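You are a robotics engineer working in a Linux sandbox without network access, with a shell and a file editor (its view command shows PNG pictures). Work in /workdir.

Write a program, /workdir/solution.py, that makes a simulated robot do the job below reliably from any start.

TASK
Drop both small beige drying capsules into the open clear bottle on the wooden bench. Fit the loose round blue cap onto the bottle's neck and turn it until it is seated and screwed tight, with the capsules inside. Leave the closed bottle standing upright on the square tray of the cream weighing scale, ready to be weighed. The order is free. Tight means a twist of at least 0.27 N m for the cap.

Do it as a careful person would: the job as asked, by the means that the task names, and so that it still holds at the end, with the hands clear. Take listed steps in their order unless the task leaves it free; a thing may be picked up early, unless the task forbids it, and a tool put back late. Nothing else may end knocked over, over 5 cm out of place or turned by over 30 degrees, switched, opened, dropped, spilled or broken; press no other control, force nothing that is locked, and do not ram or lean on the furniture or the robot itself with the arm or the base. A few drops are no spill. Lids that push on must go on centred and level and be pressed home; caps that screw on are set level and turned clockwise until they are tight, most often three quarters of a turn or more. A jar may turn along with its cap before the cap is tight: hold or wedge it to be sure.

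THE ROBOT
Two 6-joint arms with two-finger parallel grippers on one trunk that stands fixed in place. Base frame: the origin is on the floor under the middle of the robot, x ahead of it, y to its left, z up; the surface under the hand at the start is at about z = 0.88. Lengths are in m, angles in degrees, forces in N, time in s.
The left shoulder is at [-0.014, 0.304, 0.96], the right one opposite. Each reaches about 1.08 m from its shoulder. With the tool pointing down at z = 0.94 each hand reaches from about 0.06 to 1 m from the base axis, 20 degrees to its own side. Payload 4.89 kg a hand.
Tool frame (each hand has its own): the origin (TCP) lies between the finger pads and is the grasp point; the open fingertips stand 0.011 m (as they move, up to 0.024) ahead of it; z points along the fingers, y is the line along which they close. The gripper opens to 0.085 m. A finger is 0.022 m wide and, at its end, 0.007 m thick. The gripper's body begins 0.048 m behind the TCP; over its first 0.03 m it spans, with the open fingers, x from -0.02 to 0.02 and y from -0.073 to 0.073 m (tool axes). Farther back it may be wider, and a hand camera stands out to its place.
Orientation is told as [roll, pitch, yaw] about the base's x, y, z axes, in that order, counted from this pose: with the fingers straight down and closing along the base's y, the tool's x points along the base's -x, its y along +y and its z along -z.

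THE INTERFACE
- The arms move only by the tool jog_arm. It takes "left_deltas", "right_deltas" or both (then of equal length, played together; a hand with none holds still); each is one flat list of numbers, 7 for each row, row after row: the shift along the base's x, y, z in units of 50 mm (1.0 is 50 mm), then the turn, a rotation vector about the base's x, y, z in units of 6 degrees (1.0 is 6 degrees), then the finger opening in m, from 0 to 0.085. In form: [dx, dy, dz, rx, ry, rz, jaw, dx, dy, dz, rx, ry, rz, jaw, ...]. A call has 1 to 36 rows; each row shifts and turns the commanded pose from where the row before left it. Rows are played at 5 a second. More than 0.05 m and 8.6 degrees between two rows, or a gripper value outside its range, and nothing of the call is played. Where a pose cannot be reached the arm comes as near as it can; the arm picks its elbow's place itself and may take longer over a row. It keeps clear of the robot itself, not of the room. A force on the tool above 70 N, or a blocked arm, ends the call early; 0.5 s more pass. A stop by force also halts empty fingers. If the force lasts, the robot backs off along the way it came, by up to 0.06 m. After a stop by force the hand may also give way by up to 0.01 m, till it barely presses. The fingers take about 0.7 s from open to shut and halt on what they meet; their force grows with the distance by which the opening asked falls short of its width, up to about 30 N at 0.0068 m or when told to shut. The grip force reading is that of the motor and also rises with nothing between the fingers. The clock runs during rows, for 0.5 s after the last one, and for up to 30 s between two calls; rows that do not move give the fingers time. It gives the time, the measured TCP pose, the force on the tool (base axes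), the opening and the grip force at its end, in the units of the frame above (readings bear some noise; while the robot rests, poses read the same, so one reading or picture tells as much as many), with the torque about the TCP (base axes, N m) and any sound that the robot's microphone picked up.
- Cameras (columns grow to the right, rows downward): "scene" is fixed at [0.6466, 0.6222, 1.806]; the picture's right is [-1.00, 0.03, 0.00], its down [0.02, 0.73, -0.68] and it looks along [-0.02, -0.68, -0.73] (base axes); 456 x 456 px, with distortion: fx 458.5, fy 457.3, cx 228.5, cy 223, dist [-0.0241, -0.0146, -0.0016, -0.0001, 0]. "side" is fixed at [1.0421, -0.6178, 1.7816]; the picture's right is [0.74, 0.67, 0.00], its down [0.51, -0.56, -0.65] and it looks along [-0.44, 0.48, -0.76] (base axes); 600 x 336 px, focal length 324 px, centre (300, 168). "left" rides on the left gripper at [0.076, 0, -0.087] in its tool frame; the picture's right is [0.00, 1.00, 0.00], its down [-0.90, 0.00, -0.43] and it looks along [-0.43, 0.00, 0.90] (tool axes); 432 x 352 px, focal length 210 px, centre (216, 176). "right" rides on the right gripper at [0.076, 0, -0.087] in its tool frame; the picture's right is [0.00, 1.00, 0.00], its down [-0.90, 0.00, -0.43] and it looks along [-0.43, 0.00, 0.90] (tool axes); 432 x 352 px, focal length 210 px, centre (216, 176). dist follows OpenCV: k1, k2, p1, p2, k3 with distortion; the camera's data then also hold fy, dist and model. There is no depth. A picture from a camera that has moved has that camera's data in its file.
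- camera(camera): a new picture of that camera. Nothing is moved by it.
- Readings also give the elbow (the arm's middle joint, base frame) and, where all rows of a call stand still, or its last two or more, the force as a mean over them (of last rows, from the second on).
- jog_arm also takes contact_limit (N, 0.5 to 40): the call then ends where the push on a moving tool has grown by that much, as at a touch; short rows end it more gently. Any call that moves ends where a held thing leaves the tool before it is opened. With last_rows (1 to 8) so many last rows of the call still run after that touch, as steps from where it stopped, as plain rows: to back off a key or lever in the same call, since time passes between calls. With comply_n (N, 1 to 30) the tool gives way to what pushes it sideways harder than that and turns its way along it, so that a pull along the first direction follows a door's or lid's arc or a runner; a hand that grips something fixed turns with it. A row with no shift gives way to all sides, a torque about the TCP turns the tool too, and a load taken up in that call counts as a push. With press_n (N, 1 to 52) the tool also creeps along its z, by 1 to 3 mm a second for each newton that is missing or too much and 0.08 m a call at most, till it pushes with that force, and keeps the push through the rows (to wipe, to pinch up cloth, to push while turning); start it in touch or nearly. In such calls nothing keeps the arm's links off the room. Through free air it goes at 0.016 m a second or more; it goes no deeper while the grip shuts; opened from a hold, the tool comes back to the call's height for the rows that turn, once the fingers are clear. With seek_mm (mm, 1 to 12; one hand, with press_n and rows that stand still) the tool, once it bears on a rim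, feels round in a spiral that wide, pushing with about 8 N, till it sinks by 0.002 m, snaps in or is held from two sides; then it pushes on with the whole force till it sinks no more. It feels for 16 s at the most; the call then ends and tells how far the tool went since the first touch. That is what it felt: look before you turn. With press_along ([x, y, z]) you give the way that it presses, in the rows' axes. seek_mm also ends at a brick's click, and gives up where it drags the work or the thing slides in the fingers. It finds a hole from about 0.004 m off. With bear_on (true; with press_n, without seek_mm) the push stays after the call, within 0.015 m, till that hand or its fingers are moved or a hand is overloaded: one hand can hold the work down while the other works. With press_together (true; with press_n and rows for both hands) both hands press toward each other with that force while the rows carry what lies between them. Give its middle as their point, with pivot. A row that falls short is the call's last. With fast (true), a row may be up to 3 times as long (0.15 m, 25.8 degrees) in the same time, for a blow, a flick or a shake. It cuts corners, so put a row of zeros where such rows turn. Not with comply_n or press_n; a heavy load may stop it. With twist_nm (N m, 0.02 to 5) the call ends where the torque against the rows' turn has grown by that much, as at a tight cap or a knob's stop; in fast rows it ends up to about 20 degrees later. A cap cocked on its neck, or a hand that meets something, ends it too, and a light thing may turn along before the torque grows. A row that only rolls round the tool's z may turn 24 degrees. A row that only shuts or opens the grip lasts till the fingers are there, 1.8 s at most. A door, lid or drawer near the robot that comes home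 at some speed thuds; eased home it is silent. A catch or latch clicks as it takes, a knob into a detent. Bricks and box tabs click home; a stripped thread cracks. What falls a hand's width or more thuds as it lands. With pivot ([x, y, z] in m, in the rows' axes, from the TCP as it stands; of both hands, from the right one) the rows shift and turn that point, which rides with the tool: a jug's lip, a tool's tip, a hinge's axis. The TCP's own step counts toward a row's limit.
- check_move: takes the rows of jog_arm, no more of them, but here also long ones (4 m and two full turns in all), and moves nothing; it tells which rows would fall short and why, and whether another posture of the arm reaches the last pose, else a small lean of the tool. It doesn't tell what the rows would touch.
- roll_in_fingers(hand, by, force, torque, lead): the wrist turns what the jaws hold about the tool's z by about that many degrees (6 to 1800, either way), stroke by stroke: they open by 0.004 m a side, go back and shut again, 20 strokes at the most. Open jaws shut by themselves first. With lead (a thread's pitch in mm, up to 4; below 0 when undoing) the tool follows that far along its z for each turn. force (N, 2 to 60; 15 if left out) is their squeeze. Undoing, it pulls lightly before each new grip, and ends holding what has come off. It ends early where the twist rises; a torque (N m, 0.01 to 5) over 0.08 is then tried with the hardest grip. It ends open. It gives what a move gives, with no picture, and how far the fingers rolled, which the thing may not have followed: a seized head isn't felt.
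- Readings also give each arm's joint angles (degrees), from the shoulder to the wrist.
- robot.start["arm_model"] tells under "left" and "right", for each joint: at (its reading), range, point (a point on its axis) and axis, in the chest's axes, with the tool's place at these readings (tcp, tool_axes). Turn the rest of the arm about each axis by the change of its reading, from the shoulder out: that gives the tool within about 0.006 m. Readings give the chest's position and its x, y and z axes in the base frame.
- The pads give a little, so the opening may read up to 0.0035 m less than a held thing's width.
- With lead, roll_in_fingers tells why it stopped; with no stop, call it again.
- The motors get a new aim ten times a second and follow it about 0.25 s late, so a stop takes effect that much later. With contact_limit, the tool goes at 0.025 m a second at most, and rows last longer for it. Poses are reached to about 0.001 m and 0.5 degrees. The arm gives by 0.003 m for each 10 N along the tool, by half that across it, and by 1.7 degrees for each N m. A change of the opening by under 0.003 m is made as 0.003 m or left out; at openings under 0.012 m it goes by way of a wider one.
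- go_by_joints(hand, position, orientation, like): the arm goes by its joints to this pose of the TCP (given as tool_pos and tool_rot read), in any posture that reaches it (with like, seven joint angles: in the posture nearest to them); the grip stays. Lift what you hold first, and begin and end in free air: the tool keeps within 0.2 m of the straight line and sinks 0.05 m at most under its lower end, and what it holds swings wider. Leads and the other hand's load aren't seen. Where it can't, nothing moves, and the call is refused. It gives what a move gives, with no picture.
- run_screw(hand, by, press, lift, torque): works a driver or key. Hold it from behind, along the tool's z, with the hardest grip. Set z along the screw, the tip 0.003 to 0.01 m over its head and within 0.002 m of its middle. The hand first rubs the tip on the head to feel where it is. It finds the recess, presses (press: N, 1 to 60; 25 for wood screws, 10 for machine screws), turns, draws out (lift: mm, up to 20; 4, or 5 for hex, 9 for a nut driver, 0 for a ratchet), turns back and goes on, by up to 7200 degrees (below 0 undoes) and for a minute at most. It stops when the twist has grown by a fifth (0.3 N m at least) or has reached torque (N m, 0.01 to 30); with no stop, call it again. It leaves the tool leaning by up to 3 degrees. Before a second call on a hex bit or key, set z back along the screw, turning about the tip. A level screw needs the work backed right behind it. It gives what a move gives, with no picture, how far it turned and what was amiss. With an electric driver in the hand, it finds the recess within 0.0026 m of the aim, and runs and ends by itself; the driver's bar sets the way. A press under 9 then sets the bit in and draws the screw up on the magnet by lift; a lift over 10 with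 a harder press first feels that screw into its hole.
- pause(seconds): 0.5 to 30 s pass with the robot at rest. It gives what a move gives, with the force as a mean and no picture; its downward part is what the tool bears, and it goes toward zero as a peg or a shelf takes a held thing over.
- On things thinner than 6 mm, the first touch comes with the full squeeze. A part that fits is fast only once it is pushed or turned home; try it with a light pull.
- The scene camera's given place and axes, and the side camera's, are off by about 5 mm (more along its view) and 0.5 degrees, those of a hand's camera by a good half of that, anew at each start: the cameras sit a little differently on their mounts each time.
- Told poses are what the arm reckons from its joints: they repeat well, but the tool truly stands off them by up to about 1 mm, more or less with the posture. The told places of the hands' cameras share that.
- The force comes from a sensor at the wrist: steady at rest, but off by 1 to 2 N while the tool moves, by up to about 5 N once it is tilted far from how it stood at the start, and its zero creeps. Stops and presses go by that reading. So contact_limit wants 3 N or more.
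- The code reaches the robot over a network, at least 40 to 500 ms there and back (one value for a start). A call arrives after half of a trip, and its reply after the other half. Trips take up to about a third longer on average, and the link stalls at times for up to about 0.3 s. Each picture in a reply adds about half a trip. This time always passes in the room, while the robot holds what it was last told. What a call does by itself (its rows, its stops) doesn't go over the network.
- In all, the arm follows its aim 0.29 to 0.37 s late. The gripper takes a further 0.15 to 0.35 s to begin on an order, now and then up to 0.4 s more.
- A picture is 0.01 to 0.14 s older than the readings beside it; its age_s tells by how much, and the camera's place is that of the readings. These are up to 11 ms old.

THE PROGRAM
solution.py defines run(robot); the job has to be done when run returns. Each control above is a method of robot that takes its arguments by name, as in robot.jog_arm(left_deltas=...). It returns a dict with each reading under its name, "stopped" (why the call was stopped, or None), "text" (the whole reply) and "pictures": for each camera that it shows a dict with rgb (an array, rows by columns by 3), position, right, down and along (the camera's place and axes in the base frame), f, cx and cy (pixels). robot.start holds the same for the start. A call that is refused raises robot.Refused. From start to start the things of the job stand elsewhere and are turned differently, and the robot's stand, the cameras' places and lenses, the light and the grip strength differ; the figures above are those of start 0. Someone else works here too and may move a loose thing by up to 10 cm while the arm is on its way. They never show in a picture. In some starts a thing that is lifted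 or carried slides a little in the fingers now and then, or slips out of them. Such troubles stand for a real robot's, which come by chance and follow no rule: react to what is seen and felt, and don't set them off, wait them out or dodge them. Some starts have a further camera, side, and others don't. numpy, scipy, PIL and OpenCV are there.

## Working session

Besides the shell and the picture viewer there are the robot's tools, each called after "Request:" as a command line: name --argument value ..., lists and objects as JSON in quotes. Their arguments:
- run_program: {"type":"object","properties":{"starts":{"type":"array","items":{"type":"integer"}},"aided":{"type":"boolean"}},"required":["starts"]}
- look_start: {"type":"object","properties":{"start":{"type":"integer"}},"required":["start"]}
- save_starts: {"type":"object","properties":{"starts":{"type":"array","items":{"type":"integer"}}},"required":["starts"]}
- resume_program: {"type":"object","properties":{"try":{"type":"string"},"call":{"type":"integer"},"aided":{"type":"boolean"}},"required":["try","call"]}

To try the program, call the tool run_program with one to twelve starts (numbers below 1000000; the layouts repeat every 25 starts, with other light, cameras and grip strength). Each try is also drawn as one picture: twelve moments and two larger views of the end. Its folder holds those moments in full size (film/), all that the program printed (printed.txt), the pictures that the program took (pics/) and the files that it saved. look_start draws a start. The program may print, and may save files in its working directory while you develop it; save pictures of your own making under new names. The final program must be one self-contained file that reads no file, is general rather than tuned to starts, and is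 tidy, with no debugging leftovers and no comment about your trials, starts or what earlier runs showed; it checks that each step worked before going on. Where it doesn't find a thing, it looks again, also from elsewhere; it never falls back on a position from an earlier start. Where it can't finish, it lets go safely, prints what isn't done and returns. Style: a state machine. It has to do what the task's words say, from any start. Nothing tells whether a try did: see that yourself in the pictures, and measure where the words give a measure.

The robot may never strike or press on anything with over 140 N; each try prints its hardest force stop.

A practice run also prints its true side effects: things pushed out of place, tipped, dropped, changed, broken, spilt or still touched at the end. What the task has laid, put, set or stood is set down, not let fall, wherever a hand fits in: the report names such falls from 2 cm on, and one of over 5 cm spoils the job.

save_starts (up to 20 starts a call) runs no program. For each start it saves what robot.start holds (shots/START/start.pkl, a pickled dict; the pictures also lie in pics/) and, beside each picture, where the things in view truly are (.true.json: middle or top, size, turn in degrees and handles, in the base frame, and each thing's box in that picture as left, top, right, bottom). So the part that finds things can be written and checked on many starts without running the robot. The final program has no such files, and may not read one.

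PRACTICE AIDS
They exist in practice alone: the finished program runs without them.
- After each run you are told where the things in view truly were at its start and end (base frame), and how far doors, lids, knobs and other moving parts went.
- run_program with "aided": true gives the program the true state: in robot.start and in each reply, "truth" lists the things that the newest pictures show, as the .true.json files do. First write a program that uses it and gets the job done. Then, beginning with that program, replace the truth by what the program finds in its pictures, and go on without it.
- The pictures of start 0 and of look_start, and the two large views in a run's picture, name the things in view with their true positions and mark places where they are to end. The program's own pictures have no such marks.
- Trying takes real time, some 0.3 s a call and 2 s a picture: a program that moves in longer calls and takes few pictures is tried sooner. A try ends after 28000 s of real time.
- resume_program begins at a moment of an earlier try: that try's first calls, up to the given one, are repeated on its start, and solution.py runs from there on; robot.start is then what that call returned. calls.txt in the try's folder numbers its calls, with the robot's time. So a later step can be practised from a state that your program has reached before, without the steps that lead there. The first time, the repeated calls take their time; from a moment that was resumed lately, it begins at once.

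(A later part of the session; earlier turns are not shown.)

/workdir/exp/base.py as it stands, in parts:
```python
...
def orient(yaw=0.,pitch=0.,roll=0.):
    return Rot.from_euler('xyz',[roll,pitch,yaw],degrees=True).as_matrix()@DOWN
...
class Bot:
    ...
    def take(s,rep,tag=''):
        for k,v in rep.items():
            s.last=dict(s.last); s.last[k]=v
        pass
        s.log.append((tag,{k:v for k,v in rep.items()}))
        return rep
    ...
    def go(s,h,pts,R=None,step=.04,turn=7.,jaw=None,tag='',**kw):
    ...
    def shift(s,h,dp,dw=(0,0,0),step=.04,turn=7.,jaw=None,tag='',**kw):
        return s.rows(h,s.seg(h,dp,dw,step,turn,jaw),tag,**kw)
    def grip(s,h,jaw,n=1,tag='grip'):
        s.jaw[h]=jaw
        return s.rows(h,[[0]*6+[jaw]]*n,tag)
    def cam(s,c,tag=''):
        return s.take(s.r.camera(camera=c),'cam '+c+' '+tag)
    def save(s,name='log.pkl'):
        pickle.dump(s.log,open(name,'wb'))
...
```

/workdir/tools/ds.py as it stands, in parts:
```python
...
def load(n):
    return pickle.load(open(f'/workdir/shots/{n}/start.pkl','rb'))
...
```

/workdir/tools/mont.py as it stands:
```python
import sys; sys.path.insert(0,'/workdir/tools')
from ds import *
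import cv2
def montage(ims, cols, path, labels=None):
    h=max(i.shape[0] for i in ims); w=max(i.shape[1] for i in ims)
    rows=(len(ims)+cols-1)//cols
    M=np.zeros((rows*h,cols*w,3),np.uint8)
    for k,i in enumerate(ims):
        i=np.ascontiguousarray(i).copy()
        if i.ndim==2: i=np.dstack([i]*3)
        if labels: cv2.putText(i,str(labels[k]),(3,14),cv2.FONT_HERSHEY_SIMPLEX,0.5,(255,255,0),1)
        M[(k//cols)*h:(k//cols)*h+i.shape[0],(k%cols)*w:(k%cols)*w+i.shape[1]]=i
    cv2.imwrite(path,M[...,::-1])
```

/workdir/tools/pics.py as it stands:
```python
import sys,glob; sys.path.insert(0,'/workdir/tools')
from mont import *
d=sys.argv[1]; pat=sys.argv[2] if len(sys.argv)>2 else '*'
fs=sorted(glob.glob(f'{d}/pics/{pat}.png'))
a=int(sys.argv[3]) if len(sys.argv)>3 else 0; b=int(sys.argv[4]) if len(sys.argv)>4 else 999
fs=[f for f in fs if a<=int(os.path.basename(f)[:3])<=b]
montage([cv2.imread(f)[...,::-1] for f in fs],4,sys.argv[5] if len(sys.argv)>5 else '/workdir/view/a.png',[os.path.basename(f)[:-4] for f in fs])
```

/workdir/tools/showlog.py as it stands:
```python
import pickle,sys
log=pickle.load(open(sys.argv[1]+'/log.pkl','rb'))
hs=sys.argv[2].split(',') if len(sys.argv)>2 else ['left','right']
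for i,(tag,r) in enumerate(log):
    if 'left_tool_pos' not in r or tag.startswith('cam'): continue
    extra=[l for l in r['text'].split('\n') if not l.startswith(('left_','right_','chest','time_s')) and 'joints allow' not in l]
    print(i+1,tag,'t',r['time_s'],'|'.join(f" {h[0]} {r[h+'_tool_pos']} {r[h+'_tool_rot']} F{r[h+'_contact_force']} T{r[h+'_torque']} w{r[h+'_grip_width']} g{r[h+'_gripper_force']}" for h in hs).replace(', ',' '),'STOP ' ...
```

Request:
resume_program --try "003_start0" --call 52 --aided true

```text
start 0: the program ran to its end; ended at 89 s after 29 calls; force stops 0; side effects: sample bottle is still touched; sample bottle/cap is still touched; picture: runs/004_start0/film.png
truly, at the start (base frame, m): desiccant capsule middle [0.354, -0.311, 0.895], turned -127.0 degrees; sample bottle middle [0.499, -0.111, 0.948], turned 69.0 degrees; desiccant capsule middle [0.411, -0.173, 0.895], turned -68.0 degrees; counting scale dish top [0.97, -0.17, 0.975], turned -90.0 degrees; cap middle [0.358, 0.19, 0.893], turned -90.0 degrees; ground spacer middle [0.528, 0.2, 0.886], turned -78.0 degrees; hex bolt middle [0.618, -0.307, 0.887], turned -91.0 degrees; hex bolt middle [0.58, -0.174, 0.887], turned -89.0 degrees; sanding block middle [0.448, 0.31, 0.895], turned -10.0 degrees; large nut middle [0.592, -0.097, 0.888], turned -96.0 degrees; hex bolt middle [0.669, -0.307, 0.887], turned -96.0 degrees; battery pack middle [0.68, -0.43, 0.909], turned -90.0 degrees; hex bolt middle [0.703, -0.174, 0.887], turned -83.0 degrees; large nut middle [0.683, -0.05, 0.888], turned -96.0 degrees
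truly, at the end (base frame, m): sample bottle middle [0.499, -0.111, 0.948], turned 68.0 degrees; counting scale dish top [0.97, -0.17, 0.975], turned -90.0 degrees; cap middle [0.499, -0.111, 1.01], turned 78.0 degrees; large nut middle [0.592, -0.097, 0.888], turned -96.0 degrees; hex bolt middle [0.58, -0.174, 0.887], turned -89.0 degrees; large nut middle [0.682, -0.096, 0.888], turned -97.0 degrees; large nut middle [0.683, -0.05, 0.888], turned -96.0 degrees; hex bolt middle [0.703, -0.174, 0.887], turned -83.0 degrees; hex bolt middle [0.618, -0.307, 0.887], turned -91.0 degrees; large nut middle [0.729, -0.051, 0.888], turned -86.0 degrees; hex bolt middle [0.669, -0.307, 0.887], turned -96.0 degrees; ground spacer middle [0.528, 0.2, 0.886], turned -78.0 degrees; counting scale zero button middle [0.805, -0.195, 0.93], slid to -0.0 (shut 0.0, open 0.004); counting scale piece dial middle [0.798, -0.258, 0.922], turned to 0.0 degrees (shut 0.0, open 180.0); battery pack middle [0.68, -0.43, 0.909], turned -90.0 degrees; counting scale switch middle [0.87, -0.312, 0.922], turned to -0.0 degrees (shut 0.0, open 90.0)
truly, parts that move: fitting bench third drawer slides from 0 (shut) to 370 (open) mm: 0 at the start, 0 to 0 on the way, 0 at the end; counting scale zero button slides from 0 (shut) to 4 (open) mm: -0 at the start, -0 to -0 on the way, -0 at the end; fitting bench second drawer slides from 0 (shut) to 370 (open) mm: 0 at the start, 0 to 0 on the way, 0 at the end; counting scale piece dial turns from 0 (shut) to 180 (open) degrees: 0 at the start, 0 to 0 on the way, 0 at the end; counting scale switch turns from 0 (shut) to 90 (open) degrees: -0 at the start, -0 to -0 on the way, -0 at the end
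[('desiccant capsule', [0.492, -0.111, 0.9], -115.0, 0, [0.885, 0.915]), ('sample bottle', [0.499, -0.111, 0.948], 69.0, 0, [0.88, 1.016]), ('desiccant capsule', [0.51, -0.116, 0.894], 168.0, 90, [0.881, 0.907]), ('cap', [0.499, -0.112, 1.024], 26.0, 0, [1.011, 1.038])]
[('desiccant capsule', [0.491, -0.111, 0.9], -115.0, 0, [0.885, 0.915]), ('sample bottle', [0.499, -0.111, 0.948], 69.0, 0, [0.88, 1.016]), ('desiccant capsule', [0.51, -0.117, 0.894], 168.0, 90, [0.881, 0.907]), ('cap', [0.499, -0.111, 1.013], 26.0, 0, [1.0, 1.026])]
[('desiccant capsule', [0.492, -0.111, 0.9], -115.0, 0, [0.885, 0.915]), ('sample bottle', [0.499, -0.111, 0.948], 69.0, 0, [0.88, 1.016]), ('desiccant capsule', [0.51, -0.117, 0.894], 168.0, 90, [0.881, 0.907]), ('cap', [0.499, -0.111, 1.013], 4.0, 0, [1.0, 1.026])]
[('desiccant capsule', [0.491, -0.111, 0.9], -115.0, 0, [0.885, 0.915]), ('sample bottle', [0.499, -0.111, 0.948], 68.0, 0, [0.88, 1.016]), ('desiccant capsule', [0.51, -0.117, 0.894], 168.0, 90, [0.881, 0.907]), ('cap', [0.499, -0.111, 1.012], -62.0, 0, [0.999, 1.026])]
[('desiccant capsule', [0.491, -0.111, 0.9], -115.0, 0, [0.885, 0.915]), ('sample bottle', [0.499, -0.111, 0.948], 69.0, 0, [0.88, 1.016]), ('desiccant capsule', [0.51, -0.116, 0.894], 168.0, 90, [0.881, 0.907]), ('cap', [0.499, -0.111, 1.012], -128.0, 0, [0.999, 1.025])]
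[('desiccant capsule', [0.491, -0.111, 0.9], -115.0, 0, [0.885, 0.915]), ('sample bottle', [0.499, -0.111, 0.948], 69.0, 0, [0.88, 1.016]), ('desiccant capsule', [0.51, -0.116, 0.894], 168.0, 90, [0.881, 0.907]), ('cap', [0.499, -0.111, 1.011], 166.0, 0, [0.998, 1.024])]
[('desiccant capsule', [0.492, -0.111, 0.9], -115.0, 0, [0.885, 0.915]), ('sample bottle', [0.499, -0.111, 0.948], 68.0, 0, [0.88, 1.016]), ('desiccant capsule', [0.51, -0.116, 0.894], 168.0, 90, [0.881, 0.907]), ('cap', [0.499, -0.111, 1.01], 100.0, 0, [0.997, 1.023])]
[('desiccant capsule', [0.492, -0.111, 0.9], -115.0, 0, [0.885, 0.915]), ('sample bottle', [0.499, -0.111, 0.948], 68.0, 0, [0.88, 1.016]), ('desiccant capsule', [0.51, -0.116, 0.894], 168.0, 90, [0.881, 0.907]), ('cap', [0.499, -0.111, 1.01], 78.0, 0, [0.997, 1.023])]
```

```bash
cd /workdir; python3 tools/showlog.py runs/004_start0 left; python3 tools/showlog.py runs/004_start0 right | cut -c1-140 | tail -16;  python3 tools/pics.py runs/004_start0 '*' 1 199
```

```text
1 z t 58.0  l [0.4997 -0.11 1.0608] [0.0 0.0 0.0] F[0.0 0.4 -1.2] T[-0.05 0.01 -0.01] w0.0468 g29.9  
2 preturn t 61.9  l [0.4998 -0.1097 1.0603] [0.2 0.0 109.9] F[0.3 1.0 -0.5] T[-0.16 0.06 0.01] w0.0468 g29.9  
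3 over t 62.8  l [0.4986 -0.1113 1.0358] [0.2 0.0 109.8] F[0.2 -0.2 -0.7] T[0.02 0.02 -0.01] w0.0468 g29.0  
5 down t 65.2  l [0.4989 -0.1109 1.0248] [0.1 0.0 109.8] F[-0.3 0.0 -0.1] T[0.04 -0.08 -0.01] w0.0468 g29.2 STOP stopped in row 8 (left hand): the force on the tool changed by as much as was asked; the commanded pose now lies on the row's line, as far along as the tool got ["stopped in row 8 (left hand): the force on the tool changed by as much as was asked; the commanded pose now lies on the row's line, as far along as the tool got"]
7 pause t 66.4  l [0.499 -0.1109 1.0248] [0.1 0.0 109.8] F[-0.5 -0.2 -0.3] T[0.07 -0.08 -0.02] w0.0468 g28.8  
8 turn t 67.9  l [0.4991 -0.1108 1.0245] [0.0 0.0 88.3] F[-0.3 -0.1 5.2] T[0.13 0.06 0.06] w0.0468 g28.9  
10 turn t 69.6  l [0.4994 -0.1109 1.0243] [0.0 0.0 66.2] F[0.2 0.6 6.1] T[0.02 0.16 0.06] w0.0468 g28.6  
11 turn t 71.1  l [0.4993 -0.1108 1.024] [-0.1 0.0 44.1] F[0.3 0.7 5.1] T[0.0 0.08 0.05] w0.0468 g29.2  
12 turn t 72.6  l [0.4992 -0.111 1.0238] [-0.1 -0.1 22.3] F[2.6 -0.3 5.0] T[0.04 0.11 0.06] w0.0468 g28.7  
14 turn t 74.3  l [0.4991 -0.1113 1.0236] [0.0 -0.2 0.3] F[2.5 -0.1 5.7] T[0.07 0.11 0.06] w0.0468 g28.8  
15 turn t 75.8  l [0.499 -0.1115 1.0233] [0.0 -0.2 -22.0] F[2.3 -0.4 5.2] T[0.07 0.09 0.06] w0.0468 g28.6  
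16 turn t 77.3  l [0.4991 -0.1114 1.0231] [0.0 -0.2 -44.0] F[0.7 -2.4 5.0] T[0.05 0.14 0.05] w0.0468 g28.9  
18 turn t 79.0  l [0.4991 -0.1116 1.0228] [0.0 -0.2 -66.0] F[0.0 -2.2 5.7] T[0.05 0.05 0.04] w0.0468 g29.1  
19 turn t 80.6  l [0.4989 -0.1115 1.0225] [0.0 -0.3 -87.8] F[0.1 -2.8 5.3] T[0.11 0.09 0.05] w0.0468 g29.2  
20 turn t 82.1  l [0.4987 -0.1115 1.0223] [0.1 -0.3 -110.0] F[-0.4 -2.3 5.2] T[0.07 0.04 0.07] w0.0468 g29.1  
22 turn t 83.7  l [0.4985 -0.1116 1.022] [0.1 -0.1 -131.8] F[0.3 -0.3 5.3] T[0.11 0.2 0.04] w0.0468 g29.2  
23 turn t 85.2  l [0.4986 -0.1116 1.0218] [0.1 -0.1 -153.6] F[-0.3 1.2 5.3] T[-0.03 0.07 0.05] w0.0468 g29.1  
24 turn t 86.8  l [0.4985 -0.1114 1.0216] [0.0 -0.1 -175.9] F[-0.1 0.6 3.1] T[0.02 0.12 0.07] w0.0468 g28.4  
26 turn t 88.4  l [0.4985 -0.1112 1.0213] [0.0 -0.1 162.3] F[-0.6 0.5 6.0] T[0.07 0.06 0.06] w0.0468 g29.1  
5 down t 65.2  r [0.4996 -0.1109 0.9391] [-0.1 78.0 -145.2] F[-2.9 1.0 0.0] T[-0.05 -0.18 -0.38] w0.0691 g29.7 STOP stopped in row 8 (left h
7 pause t 66.4  r [0.4996 -0.1109 0.9391] [-0.1 78.0 -145.2] F[-3.0 1.0 -0.2] T[-0.04 -0.18 -0.39] w0.0691 g29.9  
8 turn t 67.9  r [0.4996 -0.1109 0.9391] [0.0 78.0 -145.2] F[-2.6 0.7 -0.1] T[-0.05 -0.19 -0.39] w0.0691 g29.7  
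10 turn t 69.6  r [0.4996 -0.1109 0.9391] [0.0 78.0 -145.2] F[-2.8 1.3 -0.2] T[-0.05 -0.21 -0.46] w0.0691 g29.7  
11 turn t 71.1  r [0.4996 -0.1108 0.9391] [0.2 78.0 -144.9] F[-2.3 1.9 -0.3] T[-0.01 -0.2 -0.4] w0.0691 g30.1  
12 turn t 72.6  r [0.4995 -0.1108 0.9392] [0.5 78.1 -144.7] F[-3.9 1.7 -0.3] T[-0.05 -0.28 -0.47] w0.0691 g29.3  
14 turn t 74.3  r [0.4994 -0.1108 0.9392] [0.5 78.2 -144.7] F[-4.0 1.3 -0.4] T[-0.06 -0.37 -0.45] w0.0691 g30.1  
15 turn t 75.8  r [0.4994 -0.1108 0.9392] [0.5 78.1 -144.7] F[-3.9 1.8 -0.4] T[-0.02 -0.35 -0.4] w0.0691 g30.2  
16 turn t 77.3  r [0.4995 -0.1107 0.9392] [0.7 78.0 -144.4] F[-3.5 2.7 -0.1] T[-0.1 -0.25 -0.42] w0.0691 g29.2  
18 turn t 79.0  r [0.4996 -0.1107 0.9391] [0.4 78.0 -144.7] F[-3.0 2.8 -0.3] T[-0.09 -0.21 -0.42] w0.0691 g30.0  
19 turn t 80.6  r [0.4996 -0.1106 0.9392] [0.6 78.0 -144.6] F[-3.0 3.0 -0.3] T[-0.11 -0.21 -0.43] w0.0691 g29.7  
20 turn t 82.1  r [0.4996 -0.1106 0.9392] [0.5 78.0 -144.6] F[-2.9 2.9 -0.3] T[-0.08 -0.23 -0.42] w0.0691 g29.6  
22 turn t 83.7  r [0.4996 -0.1107 0.9391] [0.0 78.0 -145.1] F[-3.0 2.3 -0.5] T[-0.02 -0.25 -0.46] w0.0691 g29.8  
23 turn t 85.2  r [0.4996 -0.1108 0.9391] [-0.1 78.1 -145.3] F[-3.1 2.3 -0.4] T[-0.02 -0.24 -0.45] w0.0691 g29.4  
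24 turn t 86.8  r [0.4997 -0.1108 0.9391] [-0.1 78.1 -145.3] F[-2.8 2.0 -0.2] T[-0.03 -0.21 -0.48] w0.0691 g29.3  
26 turn t 88.4  r [0.4997 -0.1108 0.9391] [-0.1 78.1 -145.3] F[-2.7 1.8 -0.4] T[-0.01 -0.22 -0.46] w0.0691 g29.7  
```

View /workdir/view/a.png

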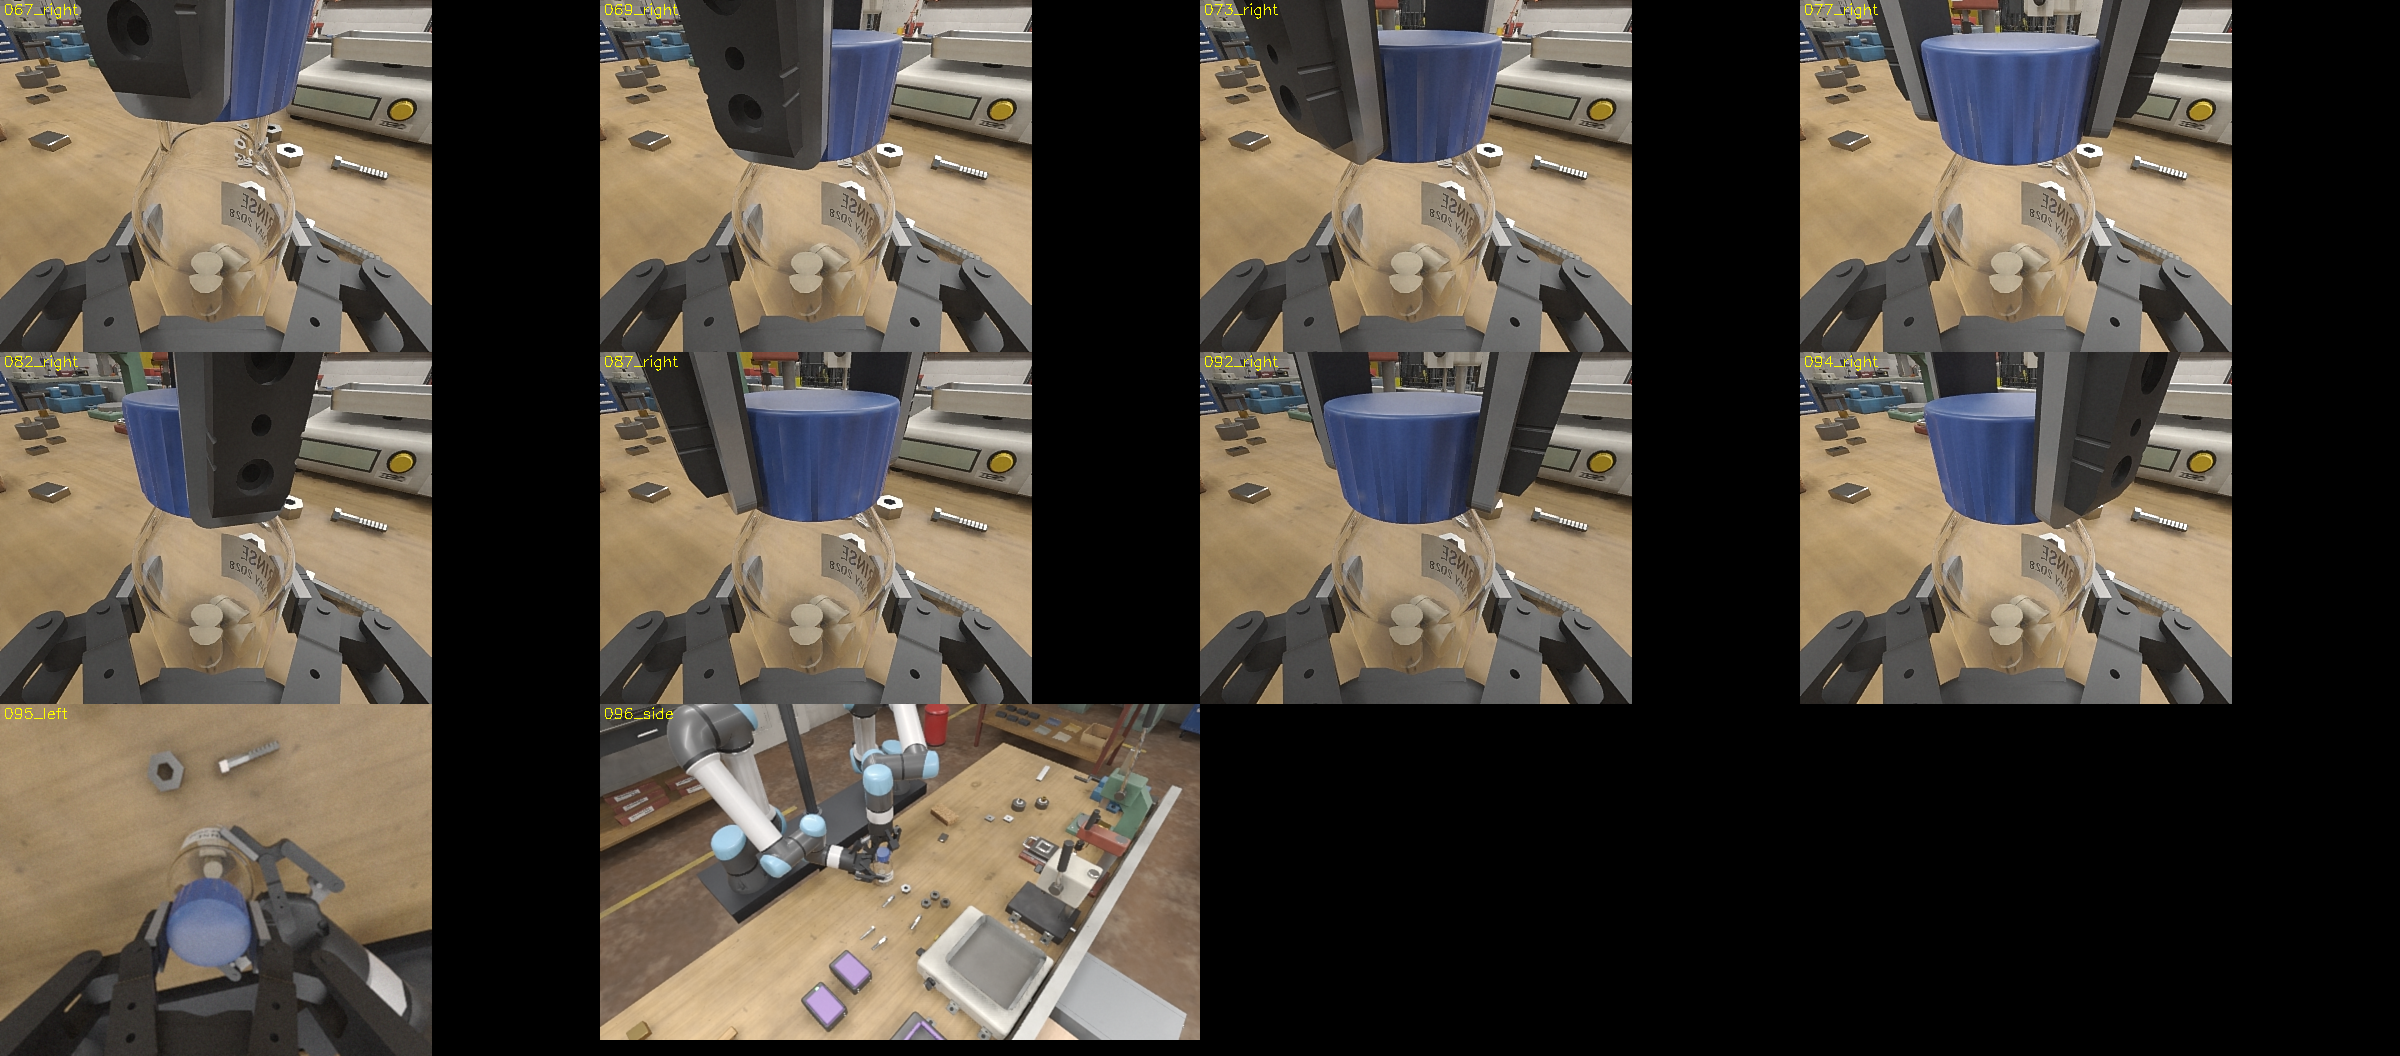

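```bash
cd /workdir; cat > exp/e3.py <<'E'
def run(robot):
    b=Bot(robot); b.jaw={'left':0.,'right':0.}
    try:
        main(b,robot)
    finally:
        b.save()
def tr(b):
    r=b.cam('right')
    print([ (t['name'],t.get('centre'),t.get('yaw'),t.get('tilt'),t.get('foot_top_z')) for t in r['truth'] if t['name'] in('cap','sample bottle')])
def main(b,robot):
    b.grip('left',0.058)
    b.shift('left',[0,0,0],[0,0,300],turn=23,tag='back')
    b.grip('left',0.0); tr(b)
    for i in range(14):
        r=b.shift('left',[0,0,0],[0,0,-20],turn=5,press_n=4,twist_nm=0.15,tag='turn')
        if r['stopped']: break
    tr(b)
    for i in range(14):
        r=b.shift('left',[0,0,0],[0,0,-3],turn=5,tag='turn')
        if i%2: tr(b)
    tr(b)
E
cat exp/base.py exp/e3.py > solution.py; tail -5 runs/004_start0/calls.txt
```

```text
77 86.8 s camera
78 88.4 s jog_arm
79 88.5 s camera
80 88.7 s camera
81 88.8 s camera
```

Request:
resume_program --try "004_start0" --call 78 --aided true

```text
start 0: the program ran to its end; ended at 119 s after 33 calls; force stops 0; side effects: sample bottle is still touched; sample bottle/cap is still touched; picture: runs/005_start0/film.png
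truly, at the start (base frame, m): desiccant capsule middle [0.354, -0.311, 0.895], turned -127.0 degrees; sample bottle middle [0.499, -0.111, 0.948], turned 69.0 degrees; desiccant capsule middle [0.411, -0.173, 0.895], turned -68.0 degrees; counting scale dish top [0.97, -0.17, 0.975], turned -90.0 degrees; cap middle [0.358, 0.19, 0.893], turned -90.0 degrees; ground spacer middle [0.528, 0.2, 0.886], turned -78.0 degrees; hex bolt middle [0.618, -0.307, 0.887], turned -91.0 degrees; hex bolt middle [0.58, -0.174, 0.887], turned -89.0 degrees; sanding block middle [0.448, 0.31, 0.895], turned -10.0 degrees; large nut middle [0.592, -0.097, 0.888], turned -96.0 degrees; hex bolt middle [0.669, -0.307, 0.887], turned -96.0 degrees; battery pack middle [0.68, -0.43, 0.909], turned -90.0 degrees; hex bolt middle [0.703, -0.174, 0.887], turned -83.0 degrees; large nut middle [0.683, -0.05, 0.888], turned -96.0 degrees
truly, at the end (base frame, m): sample bottle middle [0.498, -0.112, 0.948], turned 64.0 degrees; counting scale dish top [0.97, -0.17, 0.975], turned -90.0 degrees; cap middle [0.498, -0.112, 1.009], turned -57.0 degrees; large nut middle [0.592, -0.097, 0.888], turned -96.0 degrees; hex bolt middle [0.58, -0.174, 0.887], turned -89.0 degrees; large nut middle [0.682, -0.096, 0.888], turned -97.0 degrees; large nut middle [0.683, -0.05, 0.888], turned -96.0 degrees; hex bolt middle [0.703, -0.174, 0.887], turned -83.0 degrees; hex bolt middle [0.618, -0.307, 0.887], turned -91.0 degrees; large nut middle [0.729, -0.051, 0.888], turned -86.0 degrees; hex bolt middle [0.669, -0.307, 0.887], turned -96.0 degrees; ground spacer middle [0.528, 0.2, 0.886], turned -78.0 degrees; counting scale zero button middle [0.805, -0.195, 0.93], slid to -0.0 (shut 0.0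, open 0.004); counting scale piece dial middle [0.798, -0.258, 0.922], turned to 0.0 degrees (shut 0.0, open 180.0); battery pack middle [0.68, -0.43, 0.909], turned -90.0 degrees; counting scale switch middle [0.87, -0.312, 0.922], turned to -0.0 degrees (shut 0.0, open 90.0)
truly, parts that move: counting scale zero button slides from 0 (shut) to 4 (open) mm: -0 at the start, -0 to -0 on the way, -0 at the end; counting scale piece dial turns from 0 (shut) to 180 (open) degrees: 0 at the start, 0 to 0 on the way, 0 at the end; counting scale switch turns from 0 (shut) to 90 (open) degrees: -0 at the start, -0 to -0 on the way, -0 at the end
[('sample bottle', [0.499, -0.111, 0.948], 69.0, 0, [0.88, 1.016]), ('cap', [0.499, -0.111, 1.01], 72.0, 0, [0.997, 1.023])]
[('sample bottle', [0.499, -0.111, 0.948], 69.0, 0, [0.88, 1.016]), ('cap', [0.499, -0.111, 1.009], -37.0, 0, [0.996, 1.022])]
[('sample bottle', [0.499, -0.112, 0.948], 68.0, 0, [0.88, 1.016]), ('cap', [0.499, -0.112, 1.009], -42.0, 0, [0.996, 1.022])]
[('sample bottle', [0.499, -0.112, 0.948], 67.0, 0, [0.88, 1.016]), ('cap', [0.499, -0.112, 1.009], -48.0, 0, [0.996, 1.022])]
[('sample bottle', [0.499, -0.112, 0.948], 67.0, 0, [0.88, 1.016]), ('cap', [0.499, -0.112, 1.009], -54.0, 0, [0.996, 1.022])]
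[('sample bottle', [0.499, -0.112, 0.948], 67.0, 0, [0.88, 1.016]), ('cap', [0.499, -0.112, 1.009], -54.0, 0, [0.996, 1.022])]
[('sample bottle', [0.499, -0.112, 0.948], 67.0, 0, [0.88, 1.016]), ('cap', [0.499, -0.112, 1.009], -54.0, 0, [0.996, 1.022])]
[('sample bottle', [0.499, -0.112, 0.948], 66.0, 0, [0.88, 1.016]), ('cap', [0.499, -0.112, 1.009], -55.0, 0, [0.996, 1.022])]
[('sample bottle', [0.498, -0.112, 0.948], 64.0, 0, [0.88, 1.016]), ('cap', [0.499, -0.112, 1.009], -57.0, 0, [0.996, 1.022])]
[('sample bottle', [0.498, -0.112, 0.948], 64.0, 0, [0.88, 1.016]), ('cap', [0.499, -0.112, 1.009], -57.0, 0, [0.996, 1.022])]
```

```bash
cd /workdir; python3 tools/showlog.py runs/005_start0 left | cut -c1-330; cat runs/005_start0/printed.txt
```

```text
1 grip t 90.0  l [0.4985 -0.1112 1.0225] [0.0 -0.1 162.1] F[-0.5 -0.1 -0.4] T[0.02 -0.04 0.01] w0.058 g0.1  
2 back t 93.5  l [0.4983 -0.1111 1.0198] [0.0 -0.1 102.2] F[0.3 -0.4 -0.5] T[0.03 0.04 0.01] w0.058 g0.0  
3 grip t 95.5  l [0.4987 -0.1111 1.02] [-0.1 -0.1 102.1] F[0.0 0.0 -0.8] T[-0.03 -0.05 0.02] w0.0468 g29.2  
5 turn t 97.2  l [0.4988 -0.1111 1.0198] [-0.1 0.0 82.3] F[-0.6 0.9 3.4] T[-0.05 0.0 0.05] w0.0468 g30.2  
6 turn t 98.7  l [0.499 -0.1111 1.0195] [-0.1 0.0 62.4] F[-0.6 0.4 3.6] T[0.03 0.0 0.04] w0.0468 g29.6  
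7 turn t 100.2  l [0.4991 -0.1111 1.0193] [-0.1 -0.1 42.1] F[-1.3 0.1 3.4] T[0.06 -0.07 0.04] w0.0468 g29.8  
8 turn t 101.7  l [0.4989 -0.1112 1.0191] [-0.2 -0.2 22.3] F[1.6 -0.1 2.8] T[0.03 -0.01 0.06] w0.0468 g29.7  
9 turn t 103.2  l [0.4992 -0.1115 1.0188] [-0.1 -0.1 2.3] F[0.4 0.3 3.8] T[-0.03 0.1 0.13] w0.0468 g30.0  
10 turn t 104.5  l [0.499 -0.1115 1.0187] [-0.1 0.0 -7.6] F[-0.1 -0.4 -0.1] T[0.08 0.06 -0.34] w0.0468 g29.5 STOP stopped in row 4 (left hand): the torque grew by the amount asked; the commanded pose is now the measured one ['stopped in row 4 (left hand): the torque grew by the amount asked; the commanded pose is now the measure
12 turn t 105.6  l [0.4992 -0.1117 1.0187] [-0.1 -0.1 -9.0] F[0.0 -0.6 -0.3] T[0.02 0.01 0.33] w0.0468 g29.8  
13 turn t 106.5  l [0.4992 -0.1117 1.0186] [-0.1 -0.1 -11.8] F[-0.1 -0.4 -1.0] T[0.0 0.02 0.39] w0.0468 g30.1  
15 turn t 107.5  l [0.4992 -0.1118 1.0186] [-0.1 -0.1 -14.8] F[0.1 -0.4 -0.5] T[-0.01 0.05 0.44] w0.0468 g29.7  
16 turn t 108.5  l [0.4992 -0.1118 1.0186] [-0.1 0.0 -17.8] F[-0.1 -0.7 -0.5] T[0.02 -0.01 0.5] w0.0468 g29.9  
18 turn t 109.5  l [0.4992 -0.1118 1.0185] [-0.1 0.0 -20.6] F[-0.1 0.0 -0.5] T[-0.08 0.05 0.51] w0.0468 g29.7  
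19 turn t 110.4  l [0.4992 -0.1119 1.0185] [-0.1 0.0 -23.7] F[-0.2 -0.6 -0.2] T[0.03 0.02 0.44] w0.0468 g30.0  
21 turn t 111.5  l [0.4998 -0.1122 1.0186] [-0.1 -0.1 -26.0] F[0.4 -1.3 -0.1] T[-0.03 0.02 0.83] w0.0468 g29.0  
22 turn t 112.4  l [0.4989 -0.1116 1.0186] [-0.1 -0.1 -29.2] F[-0.5 -0.9 -0.7] T[-0.04 -0.01 0.75] w0.0468 g29.6  
24 turn t 113.5  l [0.4994 -0.1118 1.0187] [-0.1 -0.2 -32.3] F[1.4 -1.9 -0.5] T[0.03 -0.07 0.71] w0.0464 g28.4  
25 turn t 114.6  l [0.4994 -0.1121 1.0187] [-0.1 -0.2 -35.1] F[0.0 -1.4 -0.6] T[-0.01 -0.02 0.79] w0.0464 g28.2  
27 turn t 115.7  l [0.4994 -0.1118 1.0187] [-0.2 -0.2 -37.9] F[-0.2 -3.0 -0.9] T[0.12 -0.02 0.91] w0.0464 g27.6  
28 turn t 116.6  l [0.4994 -0.1121 1.0187] [-0.2 -0.2 -40.6] F[-0.7 -2.1 -0.6] T[0.03 -0.08 1.09] w0.0464 g27.8  
30 turn t 117.6  l [0.4994 -0.1118 1.0187] [-0.2 -0.2 -43.2] F[-0.5 -2.2 -0.4] T[-0.01 0.0 1.17] w0.0464 g28.7  
31 turn t 118.5  l [0.499 -0.1126 1.0186] [-0.3 -0.1 -46.9] F[-1.3 -2.7 -0.5] T[0.01 0.09 1.04] w0.0464 g28.1  
[('sample bottle', [0.499, -0.111, 0.948], 69.0, 0, [0.88, 1.016]), ('cap', [0.499, -0.111, 1.01], 72.0, 0, [0.997, 1.023])]
[('sample bottle', [0.499, -0.111, 0.948], 69.0, 0, [0.88, 1.016]), ('cap', [0.499, -0.111, 1.009], -37.0, 0, [0.996, 1.022])]
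[('sample bottle', [0.499, -0.112, 0.948], 68.0, 0, [0.88, 1.016]), ('cap', [0.499, -0.112, 1.009], -42.0, 0, [0.996, 1.022])]
[('sample bottle', [0.499, -0.112, 0.948], 67.0, 0, [0.88, 1.016]), ('cap', [0.499, -0.112, 1.009], -48.0, 0, [0.996, 1.022])]
[('sample bottle', [0.499, -0.112, 0.948], 67.0, 0, [0.88, 1.016]), ('cap', [0.499, -0.112, 1.009], -54.0, 0, [0.996, 1.022])]
[('sample bottle', [0.499, -0.112, 0.948], 67.0, 0, [0.88, 1.016]), ('cap', [0.499, -0.112, 1.009], -54.0, 0, [0.996, 1.022])]
[('sample bottle', [0.499, -0.112, 0.948], 67.0, 0, [0.88, 1.016]), ('cap', [0.499, -0.112, 1.009], -54.0, 0, [0.996, 1.022])]
[('sample bottle', [0.499, -0.112, 0.948], 66.0, 0, [0.88, 1.016]), ('cap', [0.499, -0.112, 1.009], -55.0, 0, [0.996, 1.022])]
[('sample bottle', [0.498, -0.112, 0.948], 64.0, 0, [0.88, 1.016]), ('cap', [0.499, -0.112, 1.009], -57.0, 0, [0.996, 1.022])]
[('sample bottle', [0.498, -0.112, 0.948], 64.0, 0, [0.88, 1.016]), ('cap', [0.499, -0.112, 1.009], -57.0, 0, [0.996, 1.022])]
```

```bash
cd /workdir; python3 - <<'E'
import pickle,sys,numpy as np
sys.path.insert(0,'exp'); from base import *
log=pickle.load(open('runs/003_start0/log.pkl','rb'))
last=None
for tag,r in log:
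    if 'left_tool_pos' in r: last=r
    for c,p in r['pictures'].items():
        if c in('left','right'):
            e=last[c+'_tool_rot']; R=orient(e[2],e[1],e[0])
            print(c,np.round(R.T@(p['position']-np.array(last[c+'_tool_pos'])),4),np.round(R.T@p['along'],4),np.round(R.T@p['right'],4),p['age_s'])
E
cat > exp/e4.py <<'E'
def run(robot):
    b=Bot(robot); b.jaw={'left':0.,'right':0.}
    try:
        main(b,robot)
    finally:
        b.save()
def tr(b):
    r=b.cam('right')
    print([ (t['name'],t.get('centre'),t.get('yaw'),t.get('tilt'),t.get('foot_top_z')) for t in r['truth'] if t['name'] in('cap','sample bottle')])
def main(b,robot):
    b.grip('left',0.07); tr(b)
    b.shift('left',[0,0,0.1],tag='up')
    b.go('left',[0.4,0.3,1.2],tag='away')
    b.take(robot.pause(seconds=1),'pause')
    b.shift('right',[0,0,0.02],step=.01,tag='lift'); tr(b)
    b.take(robot.pause(seconds=1),'pause')
    R=orient(180+12,78)
    b.go('right',[[0.5,-0.111,1.085],[0.80,-0.17,1.085]],R=R,step=.025,tag='carry'); tr(b); b.cam('side')
    b.go('right',[0.97,-0.17,1.085],R=R,step=.025,tag='carry'); tr(b); b.cam('side')
    b.go('right',[0.97,-0.17,1.05],step=.01,contact_limit=5,tag='down'); tr(b)
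    b.shift('right',[0,0,-0.03],step=.002,contact_limit=4,tag='down'); tr(b); b.cam('side')
    b.take(robot.pause(seconds=1),'pause')
    b.grip('right',0.085); tr(b)
    b.shift('right',-0.1*R[:,2],step=.02,tag='back'); tr(b)
    b.shift('right',[-0.1,0,0.1],tag='back'); tr(b); b.cam('side')
E
cat exp/base.py exp/e4.py > solution.py; sed -n 94,100p runs/005_start0/calls.txt
```

```text
right [ 0.0753 -0.0003 -0.0868] [-4.302e-01 -9.000e-04  9.027e-01] [5.0e-04 1.0e+00 1.1e-03] 0.036
right [ 0.0757 -0.0006 -0.0867] [-4.325e-01  7.000e-04  9.016e-01] [ 6.e-04  1.e+00 -5.e-04] 0.022
right [ 0.0758 -0.0004 -0.0867] [-4.324e-01  7.000e-04  9.017e-01] [ 4.e-04  1.e+00 -5.e-04] 0.041
right [ 0.0756 -0.0004 -0.0868] [-4.311e-01  7.000e-04  9.023e-01] [ 4.e-04  1.e+00 -5.e-04] 0.02
right [ 0.0754 -0.0007 -0.0868] [-4.308e-01  8.000e-04  9.025e-01] [ 1.1e-03  1.0e+00 -4.0e-04] 0.031
right [ 0.0757 -0.0002 -0.0871] [-4.317e-01  7.000e-04  9.021e-01] [ 8.e-04  1.e+00 -4.e-04] 0.045
right [ 0.0756 -0.0005 -0.0868] [-4.306e-01  2.000e-04  9.026e-01] [4.e-04 1.e+00 0.e+00] 0.044
right [ 0.0756 -0.0006 -0.0868] [-4.307e-01  2.000e-04  9.026e-01] [4.e-04 1.e+00 0.e+00] 0.046
right [ 0.0752 -0.0006 -0.087 ] [-4.303e-01  3.000e-04  9.027e-01] [ 3.e-04  1.e+00 -1.e-04] 0.033
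right [ 0.0755  0.0002 -0.0867] [-0.4318 -0.      0.902 ] [2.e-04 1.e+00 2.e-04] 0.047
right [ 0.0752  0.0002 -0.0866] [-4.303e-01  6.000e-04  9.027e-01] [ 1.e-04  1.e+00 -6.e-04] 0.026
right [ 0.0753  0.0001 -0.087 ] [-0.4302  0.0012  0.9027] [ 5.0e-04  1.0e+00 -1.2e-03] 0.046
right [ 0.0755  0.0003 -0.0866] [-4.306e-01  5.000e-04  9.026e-01] [-0.e+00  1.e+00 -5.e-04] 0.033
right [ 0.0761  0.001  -0.0862] [-0.4295  0.      0.9032] [9.e-04 1.e+00 4.e-04] 0.022
right [ 0.0766  0.001  -0.0861] [-4.298e-01  7.000e-04  9.029e-01] [ 7.e-04  1.e+00 -5.e-04] 0.046
right [ 0.0764  0.0011 -0.0864] [-4.302e-01 -3.000e-04  9.027e-01] [1.0000e-03 1.0001e+00 8.0000e-04] 0.021
right [ 0.0764  0.001  -0.0864] [-0.4301  0.0013  0.9028] [ 7.e-04  1.e+00 -1.e-03] 0.029
left [ 0.0772  0.0001 -0.0869] [-4.314e-01 -9.000e-04  9.021e-01] [0.e+00 1.e+00 9.e-04] 0.044
left [ 0.0775 -0.0001 -0.0867] [-4.316e-01  2.000e-04  9.020e-01] [-1.e-04  1.e+00 -3.e-04] 0.04
left [ 0.0773  0.0001 -0.0868] [-4.306e-01 -2.000e-04  9.025e-01] [-2.e-04  1.e+00  1.e-04] 0.042
left [ 0.0772  0.0001 -0.0863] [-4.315e-01  8.000e-04  9.020e-01] [ 1.2e-03  1.0e+00 -2.0e-04] 0.052
left [ 0.0772  0.0001 -0.0867] [-4.306e-01 -1.000e-04  9.025e-01] [-4.e-04  1.e+00 -1.e-04] 0.039
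right [ 0.0764  0.0011 -0.0864] [-0.4301  0.0014  0.9029] [ 9.e-04  1.e+00 -1.e-03] 0.046
94 108.5 s jog_arm
95 108.5 s camera
96 109.5 s jog_arm
97 110.4 s jog_arm
98 110.5 s camera
99 111.5 s jog_arm
100 112.4 s jog_arm
```

Request:
resume_program --try "005_start0" --call 94 --aided true

```text
start 0: the program ran to its end; ended at 138 s after 27 calls; force stops 0; side effects: none; picture: runs/006_start0/film.png
truly, at the start (base frame, m): desiccant capsule middle [0.354, -0.311, 0.895], turned -127.0 degrees; sample bottle middle [0.499, -0.111, 0.948], turned 69.0 degrees; desiccant capsule middle [0.411, -0.173, 0.895], turned -68.0 degrees; counting scale dish top [0.97, -0.17, 0.975], turned -90.0 degrees; cap middle [0.358, 0.19, 0.893], turned -90.0 degrees; ground spacer middle [0.528, 0.2, 0.886], turned -78.0 degrees; hex bolt middle [0.618, -0.307, 0.887], turned -91.0 degrees; hex bolt middle [0.58, -0.174, 0.887], turned -89.0 degrees; sanding block middle [0.448, 0.31, 0.895], turned -10.0 degrees; large nut middle [0.592, -0.097, 0.888], turned -96.0 degrees; hex bolt middle [0.669, -0.307, 0.887], turned -96.0 degrees; battery pack middle [0.68, -0.43, 0.909], turned -90.0 degrees; hex bolt middle [0.703, -0.174, 0.887], turned -83.0 degrees; large nut middle [0.683, -0.05, 0.888], turned -96.0 degrees
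truly, at the end (base frame, m): sample bottle middle [0.969, -0.17, 1.042], turned 48.0 degrees; counting scale dish top [0.97, -0.17, 0.974], turned -90.0 degrees; cap middle [0.969, -0.17, 1.103], turned -67.0 degrees; counting scale zero button middle [0.805, -0.195, 0.93], slid to -0.0 (shut 0.0, open 0.004); counting scale piece dial middle [0.798, -0.258, 0.922], turned to 0.0 degrees (shut 0.0, open 180.0); counting scale pan middle [0.97, -0.17, 0.978], slid to 0.0011 (shut -0.003, open 0.014); hex bolt middle [0.703, -0.174, 0.887], turned -83.0 degrees; counting scale switch middle [0.87, -0.312, 0.922], turned to -0.0 degrees (shut 0.0, open 90.0); large nut middle [0.682, -0.096, 0.888], turned -97.0 degrees; large nut middle [0.729, -0.051, 0.888], turned -86.0 degrees; hex bolt middle [0.669, -0.307, 0.887], turned -96.0 degrees; sanding block middle [0.448, 0.31, 0.895], turned -10.0 degrees; large nut middle [0.683, -0.05, 0.888], turned -96.0 degrees; hex bolt middle [0.618, -0.307, 0.887], turned -91.0 degrees; hex bolt middle [0.58, -0.174, 0.887], turned -89.0 degrees; thickness gauge lever middle [0.978, 0.072, 1.152], turned to -0.0 degrees (shut 0.0, open 70.0)
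truly, parts that move: counting scale zero button slides from 0 (shut) to 4 (open) mm: -0 at the start, -0 to -0 on the way, -0 at the end; counting scale piece dial turns from 0 (shut) to 180 (open) degrees: 0 at the start, 0 to 0 on the way, 0 at the end; counting scale switch turns from 0 (shut) to 90 (open) degrees: -0 at the start, -0 to -0 on the way, -0 at the end; counting scale pan slides from -3 (shut) to 14 (open) mm: 0 at the start, 0 to 1.7 on the way, 1.1 at the end; thickness gauge lever turns from 0 (shut) to 70 (open) degrees: -0 at the start, -0 to -0 on the way, -0 at the end; thickness gauge switch turns from 0 (shut) to 90 (open) degrees: 0 at the start, 0 to 0 on the way, 0 at the end; thickness gauge plunger slides from 0 (shut) to 58 (open) mm: -0 at the start, -0 to -0 on the way, -0 at the end
[('sample bottle', [0.499, -0.111, 0.948], 68.0, 0, [0.88, 1.016]), ('cap', [0.499, -0.111, 1.009], -47.0, 0, [0.996, 1.022])]
[('sample bottle', [0.499, -0.112, 0.968], 68.0, 0, [0.9, 1.036]), ('cap', [0.499, -0.112, 1.029], -47.0, 0, [1.016, 1.042])]
[('sample bottle', [0.8, -0.17, 1.093], 48.0, 0, [1.025, 1.161]), ('cap', [0.8, -0.169, 1.153], -67.0, 0, [1.14, 1.167])]
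[('sample bottle', [0.969, -0.171, 1.094], 48.0, 0, [1.026, 1.162]), ('cap', [0.969, -0.171, 1.154], -67.0, 0, [1.141, 1.167])]
[('sample bottle', [0.969, -0.17, 1.058], 48.0, 0, [0.99, 1.126]), ('cap', [0.969, -0.17, 1.118], -67.0, 0, [1.105, 1.131])]
[('sample bottle', [0.969, -0.17, 1.042], 48.0, 0, [0.973, 1.11]), ('cap', [0.969, -0.17, 1.102], -67.0, 0, [1.089, 1.115])]
[('sample bottle', [0.969, -0.17, 1.041], 48.0, 0, [0.973, 1.109]), ('cap', [0.969, -0.17, 1.102], -67.0, 0, [1.089, 1.115])]
[('sample bottle', [0.969, -0.17, 1.042], 48.0, 0, [0.974, 1.11]), ('cap', [0.969, -0.17, 1.103], -67.0, 0, [1.09, 1.116])]
[('sample bottle', [0.969, -0.17, 1.042], 48.0, 0, [0.974, 1.11]), ('cap', [0.969, -0.17, 1.103], -67.0, 0, [1.09, 1.116])]
```

```bash
cd /workdir; python3 tools/showlog.py runs/006_start0 right | cut -c1-230; python3 tools/pics.py runs/006_start0 '*' 1 299
```

```text
1 grip t 109.8  r [0.4997 -0.1108 0.9387] [0.0 78.0 -145.5] F[-3.0 2.2 -0.1] T[0.01 -0.16 -0.33] w0.0691 g29.3  
3 up t 111.2  r [0.4997 -0.1108 0.9387] [0.0 78.0 -145.5] F[-2.8 1.7 -0.2] T[0.02 -0.17 -0.35] w0.0691 g29.7  
4 away t 114.2  r [0.4997 -0.111 0.9387] [0.1 78.0 -145.4] F[-2.7 0.9 -0.3] T[0.01 -0.19 -0.37] w0.0691 g29.5  
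5 pause t 115.7  r [0.4997 -0.111 0.9387] [0.0 78.0 -145.5] F[-2.7 1.1 -0.4] T[0.02 -0.22 -0.36] w0.0691 g29.4  
6 lift t 116.9  r [0.4997 -0.1111 0.9585] [0.1 78.0 -145.4] F[-2.5 1.6 -3.3] T[0.04 -0.24 -0.33] w0.0691 g29.8  
8 pause t 118.6  r [0.4997 -0.111 0.959] [0.1 78.0 -145.4] F[-2.6 1.6 -2.8] T[0.0 -0.19 -0.35] w0.0691 g29.5  
9 carry t 123.1  r [0.8009 -0.1693 1.0843] [1.0 77.9 -166.8] F[-2.3 1.7 -3.5] T[0.03 -0.28 -0.21] w0.0691 g29.0  
12 carry t 125.5  r [0.97 -0.1704 1.0859] [-0.5 78.1 -168.6] F[-1.7 1.9 -3.3] T[0.02 -0.23 -0.2] w0.0691 g28.7  
15 down t 128.0  r [0.9704 -0.1696 1.0494] [-0.5 78.1 -168.6] F[-1.8 1.4 -2.8] T[0.03 -0.16 -0.15] w0.0691 g29.3  
17 down t 131.0  r [0.9703 -0.1691 1.033] [-0.6 77.9 -168.6] F[-1.3 1.3 0.8] T[0.03 -0.04 -0.13] w0.0691 g28.6 STOP stopped in row 11 (right hand): the force on the tool changed by as much as was asked; the commanded pose now lies
20 pause t 132.9  r [0.9703 -0.1691 1.0331] [-0.5 77.9 -168.6] F[-1.0 1.3 0.5] T[0.04 -0.06 -0.1] w0.0691 g29.1  
21 grip t 134.2  r [0.9702 -0.1691 1.0334] [-0.2 78.2 -168.3] F[-1.8 1.4 1.2] T[0.05 -0.05 -0.15] w0.0852 g0.1  
23 back t 136.1  r [0.8745 -0.1908 1.0535] [-0.2 78.2 -168.3] F[-1.8 1.3 -0.2] T[0.04 -0.17 -0.13] w0.0852 g0.0  
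25 back t 137.7  r [0.7742 -0.1901 1.1536] [-0.2 78.1 -168.3] F[-1.5 1.5 0.0] T[0.04 -0.15 -0.15] w0.0852 g0.0  
```

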